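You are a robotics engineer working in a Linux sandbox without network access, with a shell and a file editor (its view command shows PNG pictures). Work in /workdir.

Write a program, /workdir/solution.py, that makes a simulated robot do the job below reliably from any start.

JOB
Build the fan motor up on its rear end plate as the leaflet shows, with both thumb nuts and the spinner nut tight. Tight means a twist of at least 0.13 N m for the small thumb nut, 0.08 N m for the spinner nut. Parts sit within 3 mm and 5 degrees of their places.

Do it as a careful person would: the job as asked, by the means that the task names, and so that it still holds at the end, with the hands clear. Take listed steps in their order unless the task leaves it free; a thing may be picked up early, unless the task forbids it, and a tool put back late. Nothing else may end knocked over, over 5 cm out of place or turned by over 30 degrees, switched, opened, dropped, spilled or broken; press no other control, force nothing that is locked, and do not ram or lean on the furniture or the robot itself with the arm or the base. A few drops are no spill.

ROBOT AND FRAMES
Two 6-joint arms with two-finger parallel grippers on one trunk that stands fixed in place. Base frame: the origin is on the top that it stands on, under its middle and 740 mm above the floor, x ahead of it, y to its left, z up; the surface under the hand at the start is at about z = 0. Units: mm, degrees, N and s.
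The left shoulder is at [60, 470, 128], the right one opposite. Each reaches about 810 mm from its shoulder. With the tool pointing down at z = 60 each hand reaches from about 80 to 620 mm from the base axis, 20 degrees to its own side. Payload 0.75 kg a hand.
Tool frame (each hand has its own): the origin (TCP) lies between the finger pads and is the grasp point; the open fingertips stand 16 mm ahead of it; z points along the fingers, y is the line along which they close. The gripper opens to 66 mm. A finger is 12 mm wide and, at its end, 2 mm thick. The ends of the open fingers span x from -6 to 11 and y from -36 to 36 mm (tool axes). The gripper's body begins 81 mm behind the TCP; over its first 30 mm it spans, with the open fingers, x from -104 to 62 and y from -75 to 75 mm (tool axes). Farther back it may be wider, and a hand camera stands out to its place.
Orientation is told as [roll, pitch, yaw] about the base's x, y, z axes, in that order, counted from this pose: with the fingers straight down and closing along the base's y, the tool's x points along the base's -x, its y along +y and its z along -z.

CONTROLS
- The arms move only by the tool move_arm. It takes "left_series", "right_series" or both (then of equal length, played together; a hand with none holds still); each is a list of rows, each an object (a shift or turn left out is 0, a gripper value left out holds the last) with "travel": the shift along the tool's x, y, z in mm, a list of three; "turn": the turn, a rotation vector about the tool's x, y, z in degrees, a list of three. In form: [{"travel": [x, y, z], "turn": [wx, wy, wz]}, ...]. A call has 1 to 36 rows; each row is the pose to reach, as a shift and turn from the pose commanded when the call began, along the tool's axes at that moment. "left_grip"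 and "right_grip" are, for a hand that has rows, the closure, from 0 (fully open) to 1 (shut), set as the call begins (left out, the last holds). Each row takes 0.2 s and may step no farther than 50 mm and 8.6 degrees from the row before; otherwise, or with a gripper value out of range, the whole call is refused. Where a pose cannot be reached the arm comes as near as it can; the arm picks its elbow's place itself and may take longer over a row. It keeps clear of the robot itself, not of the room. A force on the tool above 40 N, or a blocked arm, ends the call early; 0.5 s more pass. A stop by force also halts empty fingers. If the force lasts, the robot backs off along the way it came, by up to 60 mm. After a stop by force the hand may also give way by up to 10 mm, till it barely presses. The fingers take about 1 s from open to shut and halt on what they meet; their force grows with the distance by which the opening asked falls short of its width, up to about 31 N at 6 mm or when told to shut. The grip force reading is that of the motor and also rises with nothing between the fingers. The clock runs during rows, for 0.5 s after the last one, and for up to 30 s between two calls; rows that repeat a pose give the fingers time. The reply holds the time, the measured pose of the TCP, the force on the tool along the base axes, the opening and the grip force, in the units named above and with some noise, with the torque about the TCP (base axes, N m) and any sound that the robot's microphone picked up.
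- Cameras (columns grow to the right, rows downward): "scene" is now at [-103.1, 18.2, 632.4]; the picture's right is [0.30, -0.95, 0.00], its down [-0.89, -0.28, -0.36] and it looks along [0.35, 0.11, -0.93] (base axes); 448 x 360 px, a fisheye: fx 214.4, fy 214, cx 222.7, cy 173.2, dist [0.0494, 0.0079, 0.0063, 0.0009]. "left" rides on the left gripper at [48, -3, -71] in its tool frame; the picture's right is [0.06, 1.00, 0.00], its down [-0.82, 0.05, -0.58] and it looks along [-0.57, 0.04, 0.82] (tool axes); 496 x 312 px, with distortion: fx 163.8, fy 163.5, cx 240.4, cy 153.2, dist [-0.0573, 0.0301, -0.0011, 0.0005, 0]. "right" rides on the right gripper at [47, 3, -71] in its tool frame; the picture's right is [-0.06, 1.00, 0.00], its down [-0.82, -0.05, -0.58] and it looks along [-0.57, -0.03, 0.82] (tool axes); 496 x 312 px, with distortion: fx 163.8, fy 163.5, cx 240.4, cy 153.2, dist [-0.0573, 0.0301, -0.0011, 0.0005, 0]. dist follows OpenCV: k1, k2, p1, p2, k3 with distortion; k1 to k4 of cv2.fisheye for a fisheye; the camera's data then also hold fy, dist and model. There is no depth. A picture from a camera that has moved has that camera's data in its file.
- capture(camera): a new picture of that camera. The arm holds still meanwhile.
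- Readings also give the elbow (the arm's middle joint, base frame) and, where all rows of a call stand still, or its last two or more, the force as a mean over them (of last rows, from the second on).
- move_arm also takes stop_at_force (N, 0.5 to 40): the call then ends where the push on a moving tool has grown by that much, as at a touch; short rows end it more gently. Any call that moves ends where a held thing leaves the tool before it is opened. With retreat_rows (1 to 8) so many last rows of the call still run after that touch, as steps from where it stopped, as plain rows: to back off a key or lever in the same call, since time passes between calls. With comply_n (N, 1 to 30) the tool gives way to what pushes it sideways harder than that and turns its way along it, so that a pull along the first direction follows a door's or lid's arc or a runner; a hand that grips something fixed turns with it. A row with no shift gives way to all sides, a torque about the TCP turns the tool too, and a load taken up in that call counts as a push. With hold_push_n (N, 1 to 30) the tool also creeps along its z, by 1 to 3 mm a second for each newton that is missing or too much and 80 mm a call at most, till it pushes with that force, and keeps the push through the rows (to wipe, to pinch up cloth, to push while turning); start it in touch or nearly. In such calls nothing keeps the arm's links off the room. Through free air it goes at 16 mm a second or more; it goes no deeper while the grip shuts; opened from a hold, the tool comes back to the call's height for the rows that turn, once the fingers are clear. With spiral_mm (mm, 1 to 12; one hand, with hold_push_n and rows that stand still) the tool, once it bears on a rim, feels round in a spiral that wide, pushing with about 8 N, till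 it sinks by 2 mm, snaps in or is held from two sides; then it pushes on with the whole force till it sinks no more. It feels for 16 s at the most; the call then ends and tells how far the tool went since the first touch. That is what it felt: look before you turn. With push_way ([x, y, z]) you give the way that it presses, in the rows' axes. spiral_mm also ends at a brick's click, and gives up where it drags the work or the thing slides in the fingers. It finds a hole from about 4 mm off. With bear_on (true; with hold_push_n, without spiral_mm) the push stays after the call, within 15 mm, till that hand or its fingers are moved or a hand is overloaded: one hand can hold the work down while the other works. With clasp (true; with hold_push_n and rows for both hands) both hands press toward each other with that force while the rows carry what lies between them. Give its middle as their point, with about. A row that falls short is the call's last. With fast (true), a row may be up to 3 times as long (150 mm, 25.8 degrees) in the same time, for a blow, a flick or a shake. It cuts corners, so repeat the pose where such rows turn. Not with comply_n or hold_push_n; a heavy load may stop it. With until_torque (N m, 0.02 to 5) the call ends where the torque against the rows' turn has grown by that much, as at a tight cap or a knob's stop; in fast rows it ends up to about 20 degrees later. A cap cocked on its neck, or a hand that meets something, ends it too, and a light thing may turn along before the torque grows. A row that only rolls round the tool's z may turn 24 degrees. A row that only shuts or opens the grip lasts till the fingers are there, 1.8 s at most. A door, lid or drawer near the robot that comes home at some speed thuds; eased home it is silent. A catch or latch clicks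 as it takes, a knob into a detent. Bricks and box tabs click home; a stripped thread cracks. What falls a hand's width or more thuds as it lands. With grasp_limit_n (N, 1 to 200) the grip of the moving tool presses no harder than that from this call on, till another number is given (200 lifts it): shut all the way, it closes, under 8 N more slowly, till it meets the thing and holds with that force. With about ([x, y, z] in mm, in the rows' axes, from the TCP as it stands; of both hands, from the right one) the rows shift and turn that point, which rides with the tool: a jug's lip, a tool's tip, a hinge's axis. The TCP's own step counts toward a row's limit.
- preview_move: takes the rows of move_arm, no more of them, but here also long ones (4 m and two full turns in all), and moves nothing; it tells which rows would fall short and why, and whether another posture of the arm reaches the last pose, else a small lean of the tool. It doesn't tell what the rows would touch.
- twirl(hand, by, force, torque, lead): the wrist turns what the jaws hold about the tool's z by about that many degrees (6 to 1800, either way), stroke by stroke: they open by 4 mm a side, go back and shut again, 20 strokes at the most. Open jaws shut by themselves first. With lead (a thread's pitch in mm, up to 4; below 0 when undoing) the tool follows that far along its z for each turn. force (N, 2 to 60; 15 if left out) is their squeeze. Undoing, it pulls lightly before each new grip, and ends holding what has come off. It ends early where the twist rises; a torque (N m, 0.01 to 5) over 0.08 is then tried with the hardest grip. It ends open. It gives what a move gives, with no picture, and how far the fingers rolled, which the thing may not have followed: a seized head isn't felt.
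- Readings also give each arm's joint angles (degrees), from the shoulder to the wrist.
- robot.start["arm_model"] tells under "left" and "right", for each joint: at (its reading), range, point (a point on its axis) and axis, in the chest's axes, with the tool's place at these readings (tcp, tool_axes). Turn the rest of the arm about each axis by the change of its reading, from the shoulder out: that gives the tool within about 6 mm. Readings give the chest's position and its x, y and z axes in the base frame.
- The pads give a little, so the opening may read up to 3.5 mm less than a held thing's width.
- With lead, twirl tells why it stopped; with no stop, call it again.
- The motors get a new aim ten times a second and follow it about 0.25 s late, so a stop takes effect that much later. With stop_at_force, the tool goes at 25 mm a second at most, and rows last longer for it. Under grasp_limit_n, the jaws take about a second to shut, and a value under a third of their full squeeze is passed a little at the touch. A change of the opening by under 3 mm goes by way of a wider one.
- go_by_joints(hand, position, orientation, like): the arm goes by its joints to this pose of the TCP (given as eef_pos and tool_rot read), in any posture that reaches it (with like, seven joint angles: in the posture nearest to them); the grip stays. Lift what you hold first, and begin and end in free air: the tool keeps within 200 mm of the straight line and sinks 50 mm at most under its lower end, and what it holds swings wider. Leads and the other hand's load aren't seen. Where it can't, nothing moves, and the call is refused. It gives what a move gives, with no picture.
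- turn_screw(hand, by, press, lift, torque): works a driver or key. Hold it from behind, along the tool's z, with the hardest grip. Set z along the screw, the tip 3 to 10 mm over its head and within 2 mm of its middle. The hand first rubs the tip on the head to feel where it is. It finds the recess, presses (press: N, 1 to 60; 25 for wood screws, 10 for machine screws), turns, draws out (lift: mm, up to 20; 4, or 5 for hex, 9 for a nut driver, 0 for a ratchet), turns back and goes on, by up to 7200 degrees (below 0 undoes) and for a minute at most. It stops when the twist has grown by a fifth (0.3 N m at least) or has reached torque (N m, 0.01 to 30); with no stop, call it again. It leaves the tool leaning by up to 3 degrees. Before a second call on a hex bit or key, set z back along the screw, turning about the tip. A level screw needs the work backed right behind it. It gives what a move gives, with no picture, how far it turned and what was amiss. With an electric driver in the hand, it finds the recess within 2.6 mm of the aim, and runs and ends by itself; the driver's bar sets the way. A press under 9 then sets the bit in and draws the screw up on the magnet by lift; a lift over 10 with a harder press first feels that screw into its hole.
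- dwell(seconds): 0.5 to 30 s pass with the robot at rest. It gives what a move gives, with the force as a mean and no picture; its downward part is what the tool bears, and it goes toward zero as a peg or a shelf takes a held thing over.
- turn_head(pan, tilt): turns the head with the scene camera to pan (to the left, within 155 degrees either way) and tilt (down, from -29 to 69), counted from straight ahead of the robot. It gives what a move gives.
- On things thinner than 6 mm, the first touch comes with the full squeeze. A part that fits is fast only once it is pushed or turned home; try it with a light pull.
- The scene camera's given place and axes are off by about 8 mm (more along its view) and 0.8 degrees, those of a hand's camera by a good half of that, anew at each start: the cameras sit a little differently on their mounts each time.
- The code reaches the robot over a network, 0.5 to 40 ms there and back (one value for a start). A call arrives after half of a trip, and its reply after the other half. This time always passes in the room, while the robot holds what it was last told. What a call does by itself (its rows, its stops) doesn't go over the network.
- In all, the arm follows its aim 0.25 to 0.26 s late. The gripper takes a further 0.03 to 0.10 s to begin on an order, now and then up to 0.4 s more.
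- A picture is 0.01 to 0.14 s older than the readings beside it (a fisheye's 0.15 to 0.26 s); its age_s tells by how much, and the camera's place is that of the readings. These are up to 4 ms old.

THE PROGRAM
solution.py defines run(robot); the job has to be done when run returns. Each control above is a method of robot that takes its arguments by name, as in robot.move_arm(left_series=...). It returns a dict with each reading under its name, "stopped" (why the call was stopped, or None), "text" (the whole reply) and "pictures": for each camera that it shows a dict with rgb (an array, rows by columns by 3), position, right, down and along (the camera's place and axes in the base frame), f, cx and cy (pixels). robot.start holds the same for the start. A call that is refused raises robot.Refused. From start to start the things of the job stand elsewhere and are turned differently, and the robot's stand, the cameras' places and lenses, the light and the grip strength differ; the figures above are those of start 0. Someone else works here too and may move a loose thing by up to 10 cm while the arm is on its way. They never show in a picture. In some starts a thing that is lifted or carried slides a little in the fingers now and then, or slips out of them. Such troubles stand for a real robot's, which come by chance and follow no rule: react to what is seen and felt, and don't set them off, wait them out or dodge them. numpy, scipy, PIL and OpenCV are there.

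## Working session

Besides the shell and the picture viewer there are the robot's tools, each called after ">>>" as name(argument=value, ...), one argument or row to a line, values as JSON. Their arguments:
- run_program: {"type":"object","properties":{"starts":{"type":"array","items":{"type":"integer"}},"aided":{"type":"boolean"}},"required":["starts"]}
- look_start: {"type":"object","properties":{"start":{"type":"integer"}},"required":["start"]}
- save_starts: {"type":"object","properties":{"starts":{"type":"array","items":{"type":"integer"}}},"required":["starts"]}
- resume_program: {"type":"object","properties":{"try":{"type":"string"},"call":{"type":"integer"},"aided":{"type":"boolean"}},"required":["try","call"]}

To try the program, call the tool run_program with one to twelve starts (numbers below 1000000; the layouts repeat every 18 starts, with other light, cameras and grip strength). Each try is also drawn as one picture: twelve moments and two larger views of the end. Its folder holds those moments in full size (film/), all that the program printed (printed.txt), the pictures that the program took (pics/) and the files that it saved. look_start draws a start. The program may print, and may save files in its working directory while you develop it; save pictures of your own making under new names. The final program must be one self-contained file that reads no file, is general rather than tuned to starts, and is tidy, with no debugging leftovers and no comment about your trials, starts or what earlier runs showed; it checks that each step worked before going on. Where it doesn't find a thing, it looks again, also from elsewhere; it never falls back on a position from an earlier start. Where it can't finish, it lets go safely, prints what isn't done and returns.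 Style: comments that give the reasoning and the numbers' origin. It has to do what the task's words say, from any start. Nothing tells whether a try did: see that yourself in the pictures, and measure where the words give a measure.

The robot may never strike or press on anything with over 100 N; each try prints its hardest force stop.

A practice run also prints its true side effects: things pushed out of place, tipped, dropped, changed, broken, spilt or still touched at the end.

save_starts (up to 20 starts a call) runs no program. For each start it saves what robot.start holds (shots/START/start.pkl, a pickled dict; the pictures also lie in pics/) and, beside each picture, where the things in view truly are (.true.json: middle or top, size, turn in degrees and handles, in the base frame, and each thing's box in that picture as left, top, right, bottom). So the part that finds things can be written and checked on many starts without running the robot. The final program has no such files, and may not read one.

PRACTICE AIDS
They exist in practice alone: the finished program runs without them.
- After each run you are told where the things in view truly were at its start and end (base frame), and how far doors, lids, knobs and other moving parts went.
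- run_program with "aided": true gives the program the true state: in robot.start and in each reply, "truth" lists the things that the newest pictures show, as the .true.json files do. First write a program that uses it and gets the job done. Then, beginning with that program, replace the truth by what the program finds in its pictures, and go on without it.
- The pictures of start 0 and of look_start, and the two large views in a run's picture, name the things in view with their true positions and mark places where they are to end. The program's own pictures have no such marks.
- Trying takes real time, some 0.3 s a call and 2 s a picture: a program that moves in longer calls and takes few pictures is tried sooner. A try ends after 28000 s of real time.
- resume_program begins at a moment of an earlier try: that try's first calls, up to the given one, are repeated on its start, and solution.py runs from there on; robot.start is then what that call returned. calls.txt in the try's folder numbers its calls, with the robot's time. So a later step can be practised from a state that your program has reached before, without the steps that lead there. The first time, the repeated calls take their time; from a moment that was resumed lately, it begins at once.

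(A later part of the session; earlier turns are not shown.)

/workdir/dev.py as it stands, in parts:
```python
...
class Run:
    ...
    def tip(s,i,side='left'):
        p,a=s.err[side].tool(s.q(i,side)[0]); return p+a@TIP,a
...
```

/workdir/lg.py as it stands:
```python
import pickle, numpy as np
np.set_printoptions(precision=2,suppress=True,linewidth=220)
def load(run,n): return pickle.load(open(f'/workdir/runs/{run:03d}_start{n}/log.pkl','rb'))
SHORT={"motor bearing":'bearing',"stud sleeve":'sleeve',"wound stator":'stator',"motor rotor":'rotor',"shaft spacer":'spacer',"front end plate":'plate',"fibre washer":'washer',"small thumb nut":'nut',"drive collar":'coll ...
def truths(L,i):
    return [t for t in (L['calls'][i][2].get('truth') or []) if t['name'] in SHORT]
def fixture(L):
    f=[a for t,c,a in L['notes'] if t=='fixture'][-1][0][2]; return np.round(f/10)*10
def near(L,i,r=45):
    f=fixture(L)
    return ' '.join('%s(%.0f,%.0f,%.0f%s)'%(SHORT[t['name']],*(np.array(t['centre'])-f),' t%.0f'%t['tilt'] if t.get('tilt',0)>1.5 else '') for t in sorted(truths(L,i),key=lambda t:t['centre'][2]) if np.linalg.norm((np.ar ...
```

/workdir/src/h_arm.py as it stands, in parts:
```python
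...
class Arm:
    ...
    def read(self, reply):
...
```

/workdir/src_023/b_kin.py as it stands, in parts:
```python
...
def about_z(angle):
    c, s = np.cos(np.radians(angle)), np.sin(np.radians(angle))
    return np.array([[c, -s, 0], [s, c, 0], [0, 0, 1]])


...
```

```bash
cd /workdir && python - <<'EOF'
from lg import *
np.set_printoptions(precision=2,suppress=True,linewidth=250)
for n in (19,25,27):
    L=load(24,n); print('== start',n)
    S=[a for t,c,a in L['notes'] if t=='stroke']; print('strokes',[(a[0],round(a[1],2),round(a[3]),round(a[4])) for a in S[-3:]], 'yaw',S[-1][2][0])
    for t,c,a in L['notes']:
        if t=='steps':
            o=a[-1]; print(a[0],a[1],'y0 %.0f'%a[2],'z%.1f'%a[3][2],'g%.0f'%a[6],' '.join('%2.0f'%(100*x) for x in o[:,0]),'|',' '.join('%.0f'%x for x in o[:,1]))
        if t in('smooth','twirl'): print(t,' '.join(('%.2f'%x if isinstance(x,float) else str(x)[:20]) for x in a))
EOF
```

```text
== start 19
strokes [(31, 0.06, 59, 1904), (32, 0.07, 59, 1963), (33, 0.11, 59, 2022)] yaw -167.0
in 8 y0 -167 z5.3 g33  0  2  1  0  4 -3  1  3  0 -4  0  1  3  2  3  1  1  7 | 3 6 9 12 15 19 21 25 27 31 33 36 40 42 45 49 51 54
in 8 y0 138 z6.3 g33  9 10  8 16 12 17 17 20 18 17 23 18 20 23 25 21 19  8 | 2 5 8 10 13 15 16 17 20 23 23 23 23 23 23 23 23 23
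in 8 y0 115 z6.3 g33 16 16 12 15 15 13 16 14 14 20 17 16 23 26 21 18 21  9 | -0 -0 -0 -0 -0 -0 -0 -0 -0 -0 -0 -0 -0 -0 -0 -0 -0 -0
deep 4 y0 115 z2.9 g33 16 16 17 15 14 20 19 18 20 22 23 17 24 27 12 20 22 13 | -0 -0 -0 -0 -0 -0 -0 -0 -0 -0 -0 -0 -0 -0 -0 -0 -0 -0
deep 1 y0 115 z-0.1 g33 13 12 15 15 14  9 16 13 16 24 23 19 22 24 22 20 17 14 | -0 -0 -0 -0 -0 -0 -0 -0 -0 -0 -0 -0 -0 -0 -0 -0 -0 -0
deep 1 y0 115 z-1.3 g33 14 12 15 12 13 13 16 14 14 17 19 15 18 24 25 20 22  9 | -0 -0 -0 -0 -0 -0 -0 -0 -0 -0 -0 -0 -0 -0 -0 -0 -0 -0
deep -7 y0 115 z-8.0 g33 32 28 24 25 27 29 26 32 28 27 23 25 27 29 25 28 29 22 | -0 -0 -0 -0 -0 -0 -0 -0 -0 -0 -0 -0 -0 -0 -0 -0 -0 -0
radial 1 y0 115 z-0.4 g33 12  8 12 10 15 12 14 18 18 20 20 18 14 18 18 20 15 14 | -0 -0 -0 -0 -0 -0 -0 -0 -0 -0 -0 -0 -0 -0 -0 -0 -0 -0
smooth slow 1 0.12 2.00 115.00 -0.00 44.59 -0.02 stopped in row 24 (l
smooth slow 1 0.16 2.00 115.00 -0.00 55.63 0.23 None
smooth slow 1 0.20 2.00 115.00 -0.00 55.39 0.30 None
twirl 115.00 [116.0, 96.0] ['fingers rolled: 8. [ 0.26  0.25 -6.57]
undo 1 y0 116 z14.4 g25 -6 -4 -7 -3 -9 -11 -5 -6 -9 -5 -8 -11 -5 -7 -14 -9 -6 -10 | -0 -0 -0 -0 -0 -0 -0 -0 -0 -0 -0 -0 -0 -0 -0 -0 -0 -0
== start 25
strokes [(31, 0.12, 59, 1900), (32, 0.12, 60, 1960), (33, 0.09, 59, 2019)] yaw -139.0
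in 8 y0 -140 z5.8 g32  2  3  0  1  1  3  0  0  4 10  3  2  3  6  6  1 -2  2 | 3 6 9 11 14 18 21 23 26 30 32 35 39 41 44 48 50 53
in 8 y0 167 z5.4 g33  5 14 14 16 12 12 16 14 16 14 18 18 16 18 20 18 20 12 | 2 5 8 11 12 13 13 13 14 15 16 16 18 20 22 24 24 24
in 8 y0 143 z6.5 g33 20 18 20 20 20 11 22 22 14 16 21 13 20 10 32  3 24 15 | -0 -0 -0 -0 -0 -0 -0 -0 -0 -0 -0 -0 -0 -0 -0 -0 -0 -0
deep 4 y0 143 z0.7 g33 16 18 16 17 18 13 16 18 12 20 21 15 21  9 28 39 24 25 | -0 -0 -0 -0 -0 -0 -0 -0 -0 -0 -0 -0 -0 -0 -0 -0 -0 -0
deep 1 y0 143 z-1.1 g33 16 20 12 18 16 14 16 12 18 14 20 18 20 18 30 34 20 24 | -0 -0 -0 -0 -0 -0 -0 -0 -0 -0 -0 -0 -0 -0 -0 -0 -0 -0
deep 1 y0 143 z-2.8 g33 17 17 18 17 19 11 19 10 18  9 23 12 27 21 32 17 23  6 | -0 -0 -0 -0 -0 -0 -0 -0 -0 -0 -0 -0 -0 -0 -0 -0 -0 -0
deep -7 y0 143 z-10.1 g33 27 28 30 27 28 28 21 18 19 25 22 23 18 28 24 25 26 27 | -0 -0 -0 -0 -0 -0 -0 -0 -0 -0 -0 -0 -0 -0 -0 -0 -0 -0
radial 1 y0 143 z-1.4 g33 19 19 16 16 15 14 14 13 11  9 13 19 17 16 18 20 18 19 | -0 -0 -0 -0 -0 -0 -0 -0 -0 -0 -0 -0 -0 -0 -0 -0 -0 -0
smooth slow 1 0.12 2.00 143.00 -0.00 37.63 -0.29 stopped in row 21 (l
smooth slow 1 0.16 2.00 143.00 -0.00 44.67 -0.21 stopped in row 24 (l
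smooth slow 1 0.20 2.00 143.00 -0.00 44.22 -0.01 stopped in row 24 (l
twirl 143.00 [143.0, 96.0] ['fingers rolled: 59 [0.61 3.72 0.35]
== start 27
strokes [(31, 0.11, 59, 1903), (32, 0.08, 63, 1966), (33, 0.09, 59, 2025)] yaw 57.0
in 8 y0 57 z5.5 g33  4  4  2 -1  2 -1  4  2  2 -3  2  2 -2  3  4 -1  2  3 | 3 6 9 12 15 18 21 24 27 30 33 36 39 42 45 48 51 54
in 8 y0 3 z6.1 g33  9 12 11 18 17 18 18 17 13 15 24 22 20 22  9 16 22 19 | 3 6 9 12 13 15 16 16 18 21 22 22 22 22 22 22 22 22
in 8 y0 -19 z6.3 g33 13 14 16 10 15 16 20 14 15 20 24 22 23 24 12 20 27 20 | -0 -0 -0 -0 -0 -0 -0 -0 -0 -0 -0 -0 -0 -0 -0 -0 -0 -0
deep 4 y0 -19 z2.6 g33 17 17 12  8 12 14 18 11 16 20 23 20 23 21  9 21 26 18 | -0 -0 -0 -0 -0 -0 -0 -0 -0 -0 -0 -0 -0 -0 -0 -0 -0 -0
deep 1 y0 -19 z-0.5 g33 13 11 12 16 14 20 18 15 13 18 25 19 21 24 12 24 26 20 | -0 -0 -0 -0 -0 -0 -0 -0 -0 -0 -0 -0 -0 -0 -0 -0 -0 -0
deep 1 y0 -19 z-1.1 g33 10 15 10 15 12 16 16 16 16 20 22 22 20 20 10 21 24 16 | -0 -0 -0 -0 -0 -0 -0 -0 -0 -0 -0 -0 -0 -0 -0 -0 -0 -0
deep -7 y0 -19 z-7.7 g33 35 33 30 36 35 32 33 32 35 28 29 30 31 30 34 29 28 23 | -0 -0 -0 -0 -0 -0 -0 -0 -0 -0 -0 -0 -0 -0 -0 -0 -0 -0
radial 1 y0 -19 z-0.5 g33 18 17 20  9 15 17 20 18 18 20 22 22 25 22 18 22 23 19 | -0 -0 -0 -0 -0 -0 -0 -0 -0 -0 -0 -0 -0 -0 -0 -0 -0 -0
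smooth slow 1 0.12 2.00 -19.00 -0.00 32.80 -0.11 stopped in row 18 (l
smooth slow 1 0.16 2.00 -19.00 -0.00 44.33 -0.10 stopped in row 24 (l
smooth slow 1 0.20 2.00 -19.00 -0.00 56.02 0.14 None
twirl -19.00 [-13.0, 96.0] ['fingers rolled: 9. [  1.82   1.4  -12.1
undo 1 y0 -13 z-2.4 g33 -10 -12 -14 -5 -2 -6 -2 -3 -0 -1 -0 -0  4 -2 -4  3 -2  2 | -2 -5 -8 -11 -14 -16 -19 -22 -25 -28 -31 -34 -37 -41 -43 -47 -49 -52
undo 1 y0 41 z-2.1 g33  0 -3 -1  1 -1 -1 -2 -3 | -3 -6 -9 -12 -15 -18 -21 -24
smooth again 1 0.10 2.00 65.00 56.00 55.68 0.12 None
smooth again 1 0.14 2.00 8.00 27.00 44.99 0.01 stopped in row 24 (l
smooth again 1 0.18 2.00 -19.00 -0.00 55.84 0.19 None
smooth again 1 0.25 2.00 -19.00 -0.00 55.64 0.35 None
smooth again 1 0.25 8.00 -19.00 -0.00 55.79 0.25 None
smooth again 1 0.25 23.00 -19.00 -0.00 55.38 0.31 None
last 1 y0 -19 z-1.6 g33 15 18 12 12 15 20 18 12 18 18 18 15 20 22 12 21 18 12 | -0 -0 -0 -0 -0 -0 -0 -0 -0 -0 -0 -0 -0 -0 -0 -0 -0 -0
```

```bash
cd /workdir && awk '/STEP washer/{f=1} f' runs/025_start6/log.txt | grep -E "sink|peck" | cut -c1-120 | sed 's/\[ */[/g' | head -44
```

```text
.111 183s sink [-0.06  0.36  0.8 ] 4.32 [0.50 -1.30 1.80]
.112 184s sink [-0.35  0.04  3.39] 3.21 [0.90 0.40 8.80]
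.113 185s sink [-0.15 -0.12  4.4 ] 3.11 [0.80 1.20 9.40]
.156 255s sink [-0.09 -0.02 -0.41] 99.36 [2.50 -5.40 2.20]
.157 256s sink [0.15 -0.1   0.9 ] 97.26 [4.40 -5.00 2.40]
.158 257s sink [0.52 -1.02  1.68] 95.94 [4.60 -5.20 5.00]
.159 258s sink [0.48 -0.53  2.79] 95.73 [3.60 -5.10 5.30]
159 258s peck [0 0] [-0.63  1.03 -0.57] 66.39 [-0.14   0.05 -66.39] [332.00 7.00 98.00 -138.00 0] [3.60 -5.10 5.30]
.162 262s sink [0.1  -1.16  0.17] 107.80 [1.30 -1.60 0.50]
.163 262s sink [0.59 -1.13  2.99] 107.78 [2.60 -4.40 1.90]
163 262s peck [1.50 0] [0.03 0.5  7.28] 78.44 [0.21  -0.38 -78.44] [331.00 7.00 110.00 -138.00 1] [2.60 -4.40 1.90]
.169 272s sink [0.21 -0.32 -0.01] 100.23 [1.60 -1.80 2.90]
.170 273s sink [-0.22  0.28 -1.09] 96.14 [2.90 -2.50 3.10]
.171 273s sink [-0.09  0.22  2.79] 95.93 [4.10 -3.20 10.10]
171 273s peck [-1.50 0] [0.01 -0.17 -0.1 ] 66.59 [-1.42  -0.03 -66.59] [333.00 6.00 98.00 -138.00 0] [4.10 -3.20 10.10
.175 279s sink [-1.38  1.07  0.36] 105.46 [-3.30 6.30 -0.60]
.176 280s sink [0.36 -1.4   1.75] 104.21 [1.50 -3.70 1.80]
.177 281s sink [0.47 -1.14  2.08] 103.29 [0.80 -0.80 0.80]
177 281s peck [0 -1.50] [0.89 -0.17  4.77] 73.95 [-1.64  -1.93 -73.95] [332.00 5.00 105.00 -138.00 0] [0.80 -0.80 0.80
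.180 285s sink [-0.11 -0.39  0.1 ] 99.26 [3.30 -3.60 0.50]
.181 285s sink [0.12 -0.21  0.29] 96.55 [2.80 -2.50 1.80]
.182 286s sink [0.09 -0.85  2.68] 96.23 [1.90 -1.90 1.70]
182 286s peck [0 1.50] [-0.07 -0.04 -1.18] 66.89 [-0.86   0.68 -66.89] [333.00 7.00 98.00 -138.00 0] [1.90 -1.90 1.70]
.211 330s sink [-0.17 -0.25  0.89] 101.87 [0.80 -0.80 2.40]
.212 331s sink [-0.41  0.4   0.31] 99.18 [0.90 -1.10 2.00]
.213 332s sink [0.18 -0.4   0.9 ] 97.08 [1.40 -1.40 2.40]
.214 333s sink [-0.21  0.54  0.62] 94.70 [0.80 -0.20 1.20]
.215 333s sink [-0.3   0.65 -0.4 ] 91.30 [1.00 -0.90 1.40]
.216 334s sink [0.26 -0.    1.29] 89.59 [0.60 -0.90 2.50]
.217 335s sink [0.1  -0.08  0.81] 87.40 [1.80 -1.80 0.90]
217 335s peck [0 0] [-0.02 -0.4   0.85] 58.27 [0.17  -0.16 -58.27] [287.00 53.00 89.00 -140.00 0] [1.80 -1.80 0.90]
.221 341s sink [-0.31  0.2   0.5 ] 100.51 [-0.10 -1.90 1.30]
.222 342s sink [-0.06  0.4   0.4 ] 97.92 [1.10 -1.50 2.70]
.223 343s sink [-0.15 -0.04  1.18] 96.10 [2.40 -1.70 2.90]
.224 343s sink [-0.26 -0.14  1.4 ] 94.50 [0.70 -0.90 1.80]
.225 344s sink [-0.04 -0.27  1.6 ] 93.10 [1.50 -1.50 2.40]
.226 345s sink [0.07 -0.24  1.  ] 91.10 [2.00 -0.50 2.30]
.227 346s sink [0.2  -0.7   0.21] 88.30 [1.70 -0.30 2.30]
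.228 346s sink [-0.4   0.05  1.  ] 86.31 [0.80 -1.00 3.50]
228 346s peck [0 1] [-0.62 -0.07 -0.11] 57.18 [0.64  -0.2  -57.18] [287.00 53.00 88.00 -140.00 0] [0.80 -1.00 3.50]
.233 354s sink [-0.02 -1.1   0.3 ] 101.11 [0.30 -0.40 2.30]
.234 355s sink [-0.   -1.07  0.89] 99.00 [0.00 -0.80 2.50]
.235 356s sink [0.09 -1.14  1.3 ] 97.30 [1.20 -0.80 6.20]
.236 357s sink [0.04 -0.57  3.  ] 97.30 [1.90 -0.10 10.80]
```

```bash
cd /workdir && python - <<'EOF'
from lg import *
np.set_printoptions(precision=2,suppress=True,linewidth=250)
c,s=np.cos(np.radians(-45)),np.sin(np.radians(-45))
def f(x,k=1): return ' '.join('%3.0f'%(k*v) for v in x)
for n,idx in ((6,(0,1,3,4)),(2,(1,6)),(11,(1,3)),(22,(0,1,10))):
    L=load(25,n); V=[a for t,c_,a in L['notes'] if t=='variant']
    for i in idx:
        a=V[i]; o=a[-1]; yaw=np.radians(-45+22-3*np.arange(5,15))
        fx=-(o[:,3]*np.cos(yaw)+o[:,4]*np.sin(yaw)); fy=-o[:,3]*np.sin(yaw)+o[:,4]*np.cos(yaw)
        print(n,tuple(a[0]),a[1].round(1)); print('   T',f(o[:,0],100),' ang',f(o[:,1]),' w',f(o[:,2],10)); print('   x',f(o[:,6],10),'  Fx',f(fx),' Fy',f(fy),' Fz',f(o[:,5]))
EOF
ls runs/025_start6/pics | wc -l
```

```text
6 (0, 0, -2.5, 6) [0.9 0.5 1.6]
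   T  13  14  12  10   7   6  11  17  12  11  ang   2   2   3   4   4   4   4   5   6   6  w 161 161 160 160 160 160 160 156 156 157
   x  15  18  19  17  16  11  11  10  10  10   Fx   6   8  10   6  10  -4   7   7   7  11  Fy   4   3   3   1   2  -1   1   1   0  -1  Fz   1   0   1  -1  -0   4  -0   0  -1  -1
6 (0, 0, -2.5, 6) [ 2.2 -0.4  5.3]
   T  15  19  18   4  20  18  13  15  10  15  ang  -0   3   6   9   9   9  10  10  10  10  w 162 162 162 158 158 158 156 155 153 151
   x  27  27  28  29  33  36  38  43  48  51   Fx  10  -3  -4  -1  -5   7  -3  -0   2   2  Fy   3  -1   1   1   0   1   0   0   0   1  Fz  -0   6   6   5   6   1   6   6   4   5
6 (0, 6, -2.5, 12) [0.6 2.4 2.5]
   T  17  19  23  18  21  24  18  21  21  16  ang  -0  -0  -0  -0  -0  -0  -0  -0  -0  -0  w 161 162 162 162 161 160 160 157 157 159
   x  17  20  23  28  32  35  41  44  48  53   Fx  -9  -9  -7  -7  -6  -8  -6  -5  -6  -5  Fy  -5  -5  -4  -4  -2  -2  -1  -1  -0   0  Fz   0   1   1   2   1   1   2   3   2   3
6 (0, -6, -2.5, 12) [-1.2 -0.8 -1. ]
   T  15  15  12  10  10  13  11   3   9   8  ang  -0  -0  -0  -0  -0  -0  -0  -0  -0  -0  w 166 167 167 167 167 167 167 163 163 163
   x -16 -13  -9  -5  -1   2   2   0  -1  -2   Fx   5   6   6   7   8  10   9  10   8  10  Fy   3   2   1   3   2   2   1   0  -1  -1  Fz   1   0   0  -0  -0  -0   0   0  -0   1
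2 (0, 0, -2.5, 6) [ 1.9 -0.4  0.4]
   T  10   7   9  11  11   9  11  12  15  13  ang  -0  -0  -0  -0  -0  -0  -0  -0  -0  -0  w 158 158 158 158 158 158 158 158 155 158
   x  20  22  22  25  21  23  20  24  21  18   Fx   6   7   2   4   4   8  -1   8   7  -1  Fy   2   2  -0   1   1   1   0   0   1  -0  Fz   0   0   2  -0   1   0   3  -0   1   4
2 (0, 0, -7, 14) [ 0.1 -1.  -1.9]
   T  -3   8  18   9   8  16  15   8  18  14  ang  -0  -0   1   2   2   4   7   7   7   7  w 153 150 150 145 143 143 143 143 142 136
   x   5  10  13  15  20  20  19  24  27  30   Fx   3   6  -4   2  10   0   2  11  -2  -1  Fy   1   2  -0   1   2   1   1   1   0   1  Fz   2   2   8   3   0   5   5   0   8   9
11 (0, 0, -2.5, 6) [-0.8  0.9 -1.2]
   T  18  19  24  10  23  19  17  17  16  19  ang  -0  -0  -0  -0  -0  -0  -0  -0  -0  -0  w 157 157 157 158 158 158 158 158 158 158
   x  -4   1  -1   2  -0   0   2  -0  -0   1   Fx  -0   2   1  -4  -5  -5   2  -2  -4  -2  Fy  -1   1   1  -2  -2  -1  -1  -1  -1  -1  Fz   1   0   1   4   5   5   1   4   4   4
11 (0, 6, -2.5, 12) [0.3 1.  3.5]
   T  21  21  21  24  24  23   1  27  29  23  ang  -0  -0  -0  -0  -0  -0  -0  -0  -0  -0  w 161 161 161 161 161 160 158 159 159 158
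   x  14  10  10  12  16  20  25  29  33  35   Fx  -7  -5  -7  -7  -8  -6  -5  -4  -7  -5  Fy  -5  -3  -4  -4  -4  -3  -2  -3  -1  -1  Fz   0   0   0   1   1   1  -1   2   1   2
22 (0, 0, -2.5, 6) [ 0.3 -1.1  2.5]
   T  11   7  12  11  11  12  10   6   7   7  ang   1   1   3   3   3   3   3   3   3   3  w 157 157 157 157 157 157 157 156 160 160
   x   6   2   2   2   4   5   3   5   1   5   Fx   2  -2   5   4   4   2   1   1  -4   2  Fy   1  -1   1   1   1   1   0  -0   1  -1  Fz   5   8   0   1  -0   3   2   0   6   1
22 (0, 0, -2.5, 6) [ 2.2 -0.5  1.4]
   T  14  14  19  17  15  21  21   5  17  14  ang   2   2   3   4   6   9  10  10  10  10  w 157 155 155 156 156 156 156 157 157 157
   x  20  23  22  23  25  25  28  33  37  41   Fx  -2   3  -1  -2   1   1   2   1   6   8  Fy  -1   0  -2  -1   0  -0  -1   1  -1  -0  Fz   7   4   8   8   5   6   6   8   5   3
22 (-30, 0, 2.5, 14) [0.8 0.4 0.1]
   T   4  10  14   7  10  11   5   7  10  11  ang  -0  -0  -0  -0  -0  -0  -0  -0  -0  -0  w 158 158 158 152 158 158 158 158 152 152
   x  15  11   6   2   3  -1  -3  -6 -11 -14   Fx  -2  -3  -5  -5  -4  -6  -1  -3   1   2  Fy  -3  -2  -2  -3  -2  -2  -1  -1  -1  -1  Fz   1  -0  -0  -0  -0  -0   4  -0  -0   0
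174
```

```bash
cd /workdir
python - <<'EOF'
from lg import *
import sys
exec(open('/workdir/dev.py').read())
for n in (2,6,22,11):
    R=Run(25,n); seq=[]; print('== start',n)
    for t,c,a in R.notes:
        if t=='sink':
            if not seq: seq.append('z0 %.1f F%.0f:'%(R.tip(c-1)[0][2]-30,R.calls[c-1][2]['left_force'][2]))
            d=(R.tip(c)[0]-R.tip(c-1)[0])@about_z(-45)
            seq.append('[%.1f (%.1f %.1f) F%.0f]'%(-d[2],d[0],d[1],a[2][2]))
        elif t in('peck','low','down','shut'):
            if seq: print(t,'off %.1f'%a[1][2] if t=='peck' else '',' '.join(seq[:1]+seq[1:][-6:]),'-> %.1f'%a[2] if t=='peck' else '')
            seq=[]
EOF
```

```text
== start 2
peck off 0.8 z0 73.6 F1: [1.5 (-0.1 0.0) F1] [0.5 (0.7 -0.2) F2] -> 72.8
peck off 0.5 z0 73.3 F1: [2.5 (0.1 0.1) F2] [2.3 (-0.1 -0.3) F2] [1.5 (0.6 0.0) F4] [0.4 (0.4 0.1) F5] -> 67.7
peck off 0.9 z0 73.7 F2: [1.6 (0.0 -0.1) F2] [1.1 (0.4 -0.1) F1] [0.5 (0.2 -0.1) F2] -> 71.7
peck off 1.0 z0 73.8 F2: [1.9 (0.2 -0.3) F2] [3.2 (-0.4 0.2) F2] [0.9 (0.2 -0.2) F9] -> 69.0
peck off -3.2 z0 69.5 F2: [2.3 (0.6 -0.2) F2] [2.6 (-0.6 -1.3) F2] [3.4 (0.1 -0.1) F2] [1.6 (0.1 -0.1) F0] [0.2 (-0.2 -0.0) F3] -> 60.6
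peck off 0.2 z0 73.2 F2: [2.4 (0.1 -0.4) F1] [2.6 (-0.1 -0.1) F2] [1.2 (0.1 0.2) F4] [0.3 (-0.0 -0.0) F10] -> 67.7
peck off 1.2 z0 74.1 F3: [2.5 (0.8 -0.3) F2] [2.8 (-0.5 0.1) F2] [2.9 (-0.6 -0.3) F2] [2.8 (-0.1 -0.0) F2] [3.1 (0.3 -0.1) F1] [2.6 (-0.1 -0.0) F3] -> 55.9
peck off 0.4 z0 73.4 F1: [2.0 (-0.1 -0.2) F2] [1.8 (-0.0 -0.1) F2] [1.5 (-0.1 -0.1) F2] [0.5 (0.1 -0.1) F7] -> 68.6
peck off -1.2 z0 71.7 F1: [2.1 (0.0 -0.0) F3] [2.3 (0.4 -0.5) F2] [0.3 (0.1 -0.1) F6] -> 68.1
peck off 0.5 z0 73.4 F2: [2.7 (1.2 0.5) F3] [1.6 (0.1 -0.0) F2] [1.7 (-0.0 -0.3) F2] [1.8 (-0.1 -0.1) F3] [1.5 (0.1 0.1) F3] [1.6 (0.2 0.1) F3] -> 57.7
down  z0 196.7 F0: [-0.0 (0.0 0.0) F2] [-0.0 (0.0 0.0) F9] [-0.0 (0.0 0.0) F12] 
low  z0 78.3 F1: [1.0 (0.8 -0.3) F2] [1.1 (0.0 -0.3) F2] [1.3 (0.3 0.0) F2] [1.7 (0.1 -0.2) F2] [1.0 (0.3 0.1) F1] 
== start 6
down  z0 -22.0 F2: [3.7 (-0.3 0.2) F2] [1.1 (-0.1 -0.3) F9] [0.1 (0.1 -0.1) F9] 
peck off -0.6 z0 72.8 F0: [3.4 (-0.1 -0.1) F2] [2.1 (0.2 0.1) F2] [1.3 (1.0 -0.4) F5] [0.2 (0.2 0.1) F5] -> 66.4
peck off 7.3 z0 80.6 F1: [2.8 (0.9 -0.7) F0] [0.0 (0.8 -0.0) F2] -> 78.4
peck off -0.1 z0 73.2 F3: [3.0 (0.4 -0.1) F3] [4.1 (-0.5 0.1) F3] [0.2 (-0.0 0.1) F10] -> 66.6
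peck off 4.8 z0 78.1 F2: [2.6 (-1.7 -0.2) F-1] [1.3 (2.1 -0.6) F2] [0.9 (0.5 -0.1) F1] -> 74.0
peck off -1.2 z0 72.2 F1: [2.9 (0.2 -0.4) F0] [2.7 (0.1 0.1) F2] [0.3 (0.6 -0.5) F2] -> 66.9
peck off 0.9 z0 74.0 F3: [2.7 (-0.6 0.1) F2] [2.1 (0.7 -0.2) F2] [2.4 (-0.7 0.3) F1] [3.4 (-0.4 0.1) F1] [1.7 (0.5 0.1) F2] [2.2 (0.0 -0.1) F1] -> 58.3
peck off -0.1 z0 73.0 F2: [1.8 (0.1 -0.3) F3] [1.6 (-0.0 -0.2) F2] [1.4 (0.2 -0.1) F2] [2.0 (0.1 -0.0) F2] [2.8 (0.5 -0.3) F2] [2.0 (-0.6 -0.1) F4] -> 57.2
peck off 0.7 z0 73.8 F1: [2.7 (0.8 -0.8) F2] [2.1 (0.4 -0.4) F2] [1.7 (0.5 -0.4) F6] [-0.0 (0.0 0.0) F11] -> 68.2
peck off 0.9 z0 74.0 F0: [2.6 (-0.2 -0.1) F4] [2.2 (0.5 -0.3) F2] [1.8 (-0.9 -0.1) F3] [0.8 (0.5 -0.2) F6] -> 67.5
peck off -0.3 z0 72.8 F1: [1.8 (-0.0 -0.0) F2] [1.7 (0.4 -0.2) F1] [1.9 (-0.6 0.1) F4] [0.0 (0.1 -0.1) F8] -> 68.3
low  z0 79.6 F2: [1.3 (0.3 -0.9) F1] [0.2 (-0.0 0.0) F0] 
low  z0 80.1 F2: [5.9 (-0.4 0.1) F2] [4.0 (0.7 -0.1) F2] [3.8 (0.6 -0.8) F4] [0.1 (0.1 -0.1) F8] 
== start 22
down  z0 -25.7 F2: [4.0 (-0.2 0.1) F2] [-0.2 (0.6 0.1) F12] 
peck off -0.8 z0 72.2 F1: [2.3 (0.0 -0.0) F2] [1.5 (0.2 -0.1) F2] [0.8 (0.3 0.0) F2] -> 68.6
peck off 0.4 z0 73.4 F1: [4.0 (-0.9 0.2) F1] [3.0 (-0.5 0.1) F8] [0.0 (0.3 -0.1) F10] -> 67.4
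peck off 1.0 z0 74.0 F2: [0.5 (0.5 -0.2) F2] -> 74.5
peck off 0.8 z0 73.8 F2: [1.3 (0.4 0.1) F2] [0.5 (0.4 -0.1) F2] -> 73.0
peck off -0.9 z0 72.2 F1: [2.6 (0.0 -0.3) F1] [1.7 (0.3 0.3) F2] [1.3 (0.4 -0.1) F2] [1.3 (0.3 -0.1) F2] [0.7 (-0.3 -0.1) F2] -> 65.5
peck off 0.1 z0 72.7 F1: [2.6 (-0.4 0.1) F2] [2.7 (-0.0 0.0) F3] [2.1 (-0.4 0.0) F2] [2.2 (0.5 -0.2) F2] [2.6 (-0.0 0.1) F2] [2.5 (0.1 -0.4) F3] -> 57.0
peck off 1.3 z0 73.9 F2: [2.0 (0.8 -0.3) F2] [2.2 (-0.1 -0.0) F2] [2.3 (-0.1 -0.1) F2] [2.5 (0.0 -0.2) F2] [3.1 (0.2 -0.1) F1] [3.5 (-0.0 -0.1) F3] -> 56.8
peck off 0.7 z0 73.3 F3: [2.4 (-0.0 0.1) F0] [1.2 (0.0 -0.1) F2] [1.7 (0.3 0.0) F3] [1.5 (0.7 0.0) F2] [1.5 (-0.6 -0.0) F4] [0.2 (-0.1 0.1) F5] -> 66.2
peck off -0.5 z0 72.1 F1: [1.5 (0.5 -0.2) F3] [2.1 (0.5 -0.1) F1] [2.3 (0.2 -0.3) F2] [0.3 (0.1 0.0) F5] -> 67.2
peck off 0.4 z0 73.0 F2: [2.8 (0.5 0.1) F2] [2.0 (-0.7 0.1) F3] [1.6 (0.9 -0.1) F4] [3.0 (-0.0 0.0) F3] [1.9 (0.1 0.1) F2] [2.7 (-0.0 -0.0) F2] -> 58.1
down  z0 197.5 F0: [-0.0 (0.0 0.0) F1] [-0.0 (0.0 0.0) F8] 
low  z0 77.6 F2: [5.3 (-1.0 0.1) F2] [1.9 (0.5 0.3) F9] [0.0 (0.0 0.0) F11] 
== start 11
peck off -0.9 z0 69.8 F1: [2.2 (0.1 -0.1) F3] [1.1 (0.8 0.0) F3] [2.4 (-0.0 -0.2) F2] [2.0 (0.0 0.1) F2] [2.0 (0.2 -0.1) F2] [1.9 (-0.2 -0.0) F3] -> 57.2
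peck off 0.6 z0 71.3 F2: [2.5 (-0.3 -0.9) F2] [2.5 (0.0 -0.1) F2] [2.2 (0.3 0.0) F2] [0.1 (0.0 0.0) F8] -> 67.3
peck off -0.1 z0 70.7 F2: [2.6 (0.1 -0.1) F2] [1.5 (0.0 -0.0) F2] [1.7 (0.1 -0.3) F2] [1.9 (0.2 -0.1) F4] [0.2 (-0.0 0.2) F7] -> 66.0
peck off 0.3 z0 71.1 F-1: [0.7 (0.9 -0.4) F2] -> 73.7
peck off 0.3 z0 71.0 F1: [2.6 (-0.1 -0.2) F1] [2.1 (-0.2 0.3) F2] [1.5 (0.2 -0.3) F2] [0.8 (0.5 -0.2) F5] -> 67.3
peck off 0.1 z0 71.5 F2: [3.5 (-0.8 0.4) F2] [2.9 (0.2 0.1) F2] [1.2 (0.2 -0.3) F3] [0.7 (0.8 0.0) F5] -> 65.8
peck off -1.4 z0 70.1 F2: [2.3 (0.1 -0.1) F3] [0.8 (0.5 -0.3) F2] -> 69.6
peck off -0.7 z0 70.8 F2: [2.2 (0.2 0.0) F3] [1.6 (0.3 -0.2) F2] [1.5 (0.0 0.1) F3] [1.6 (0.0 -0.1) F3] [0.5 (0.1 0.1) F5] -> 65.9
peck off 0.2 z0 71.6 F2: [1.8 (0.5 -0.6) F1] [1.7 (0.1 -0.2) F2] [0.8 (0.1 0.2) F3] -> 69.9
peck off -1.2 z0 70.2 F2: [2.3 (0.3 -0.4) F3] [2.4 (0.2 0.0) F2] [1.4 (0.8 -0.3) F3] [0.4 (0.4 0.1) F4] -> 66.3
low  z0 85.1 F1: [2.7 (0.5 -0.9) F1] [3.4 (-0.5 -0.1) F1] [3.2 (0.2 -0.3) F2] [0.7 (0.1 -0.1) F7] 
low  z0 86.4 F2: [0.8 (-0.1 -1.2) F-1] 
low  z0 93.6 F1: [3.3 (0.9 -0.3) F1] [3.0 (0.1 -0.4) F1] [0.8 (0.5 -0.4) F2] 
low  z0 87.0 F2: [4.8 (0.2 -0.5) F2] [3.4 (-0.1 -0.0) F1] [3.6 (0.2 -0.2) F1] [2.7 (0.5 0.3) F4] [0.0 (-0.1 0.1) F8] 
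```

```bash
cd /workdir; ls; wc -l src/*
```

```text
ba0.py
dev.py
devfit.py
ed.py
exp
fake.py
fake2.py
fit0.py
kin.py
lg.py
mk.py
pics
runs
shots
solution.py
src
src_023
start0
t1.py
t10.py
t11.py
t12.py
t13.py
t14.py
t15.py
t16.py
t17.py
t18.py
t19.py
t2.py
t20.py
t21.py
t22.py
t3.py
t4.py
t5.py
t6.py
t7.py
t8.py
t9.py
tools.py
v
   11 src/a_head.py
  115 src/b_kin.py
   97 src/c_view.py
  140 src/d_calib.py
  158 src/e_shapes.py
   90 src/f_edges.py
   97 src/g_parts.py
  204 src/h_arm.py
   38 src/i_room.py
  166 src/j_find.py
  133 src/k_bench.py
  303 src/l_job.py
  293 src/m_build.py
   16 src/n_run.py
 1861 total
```

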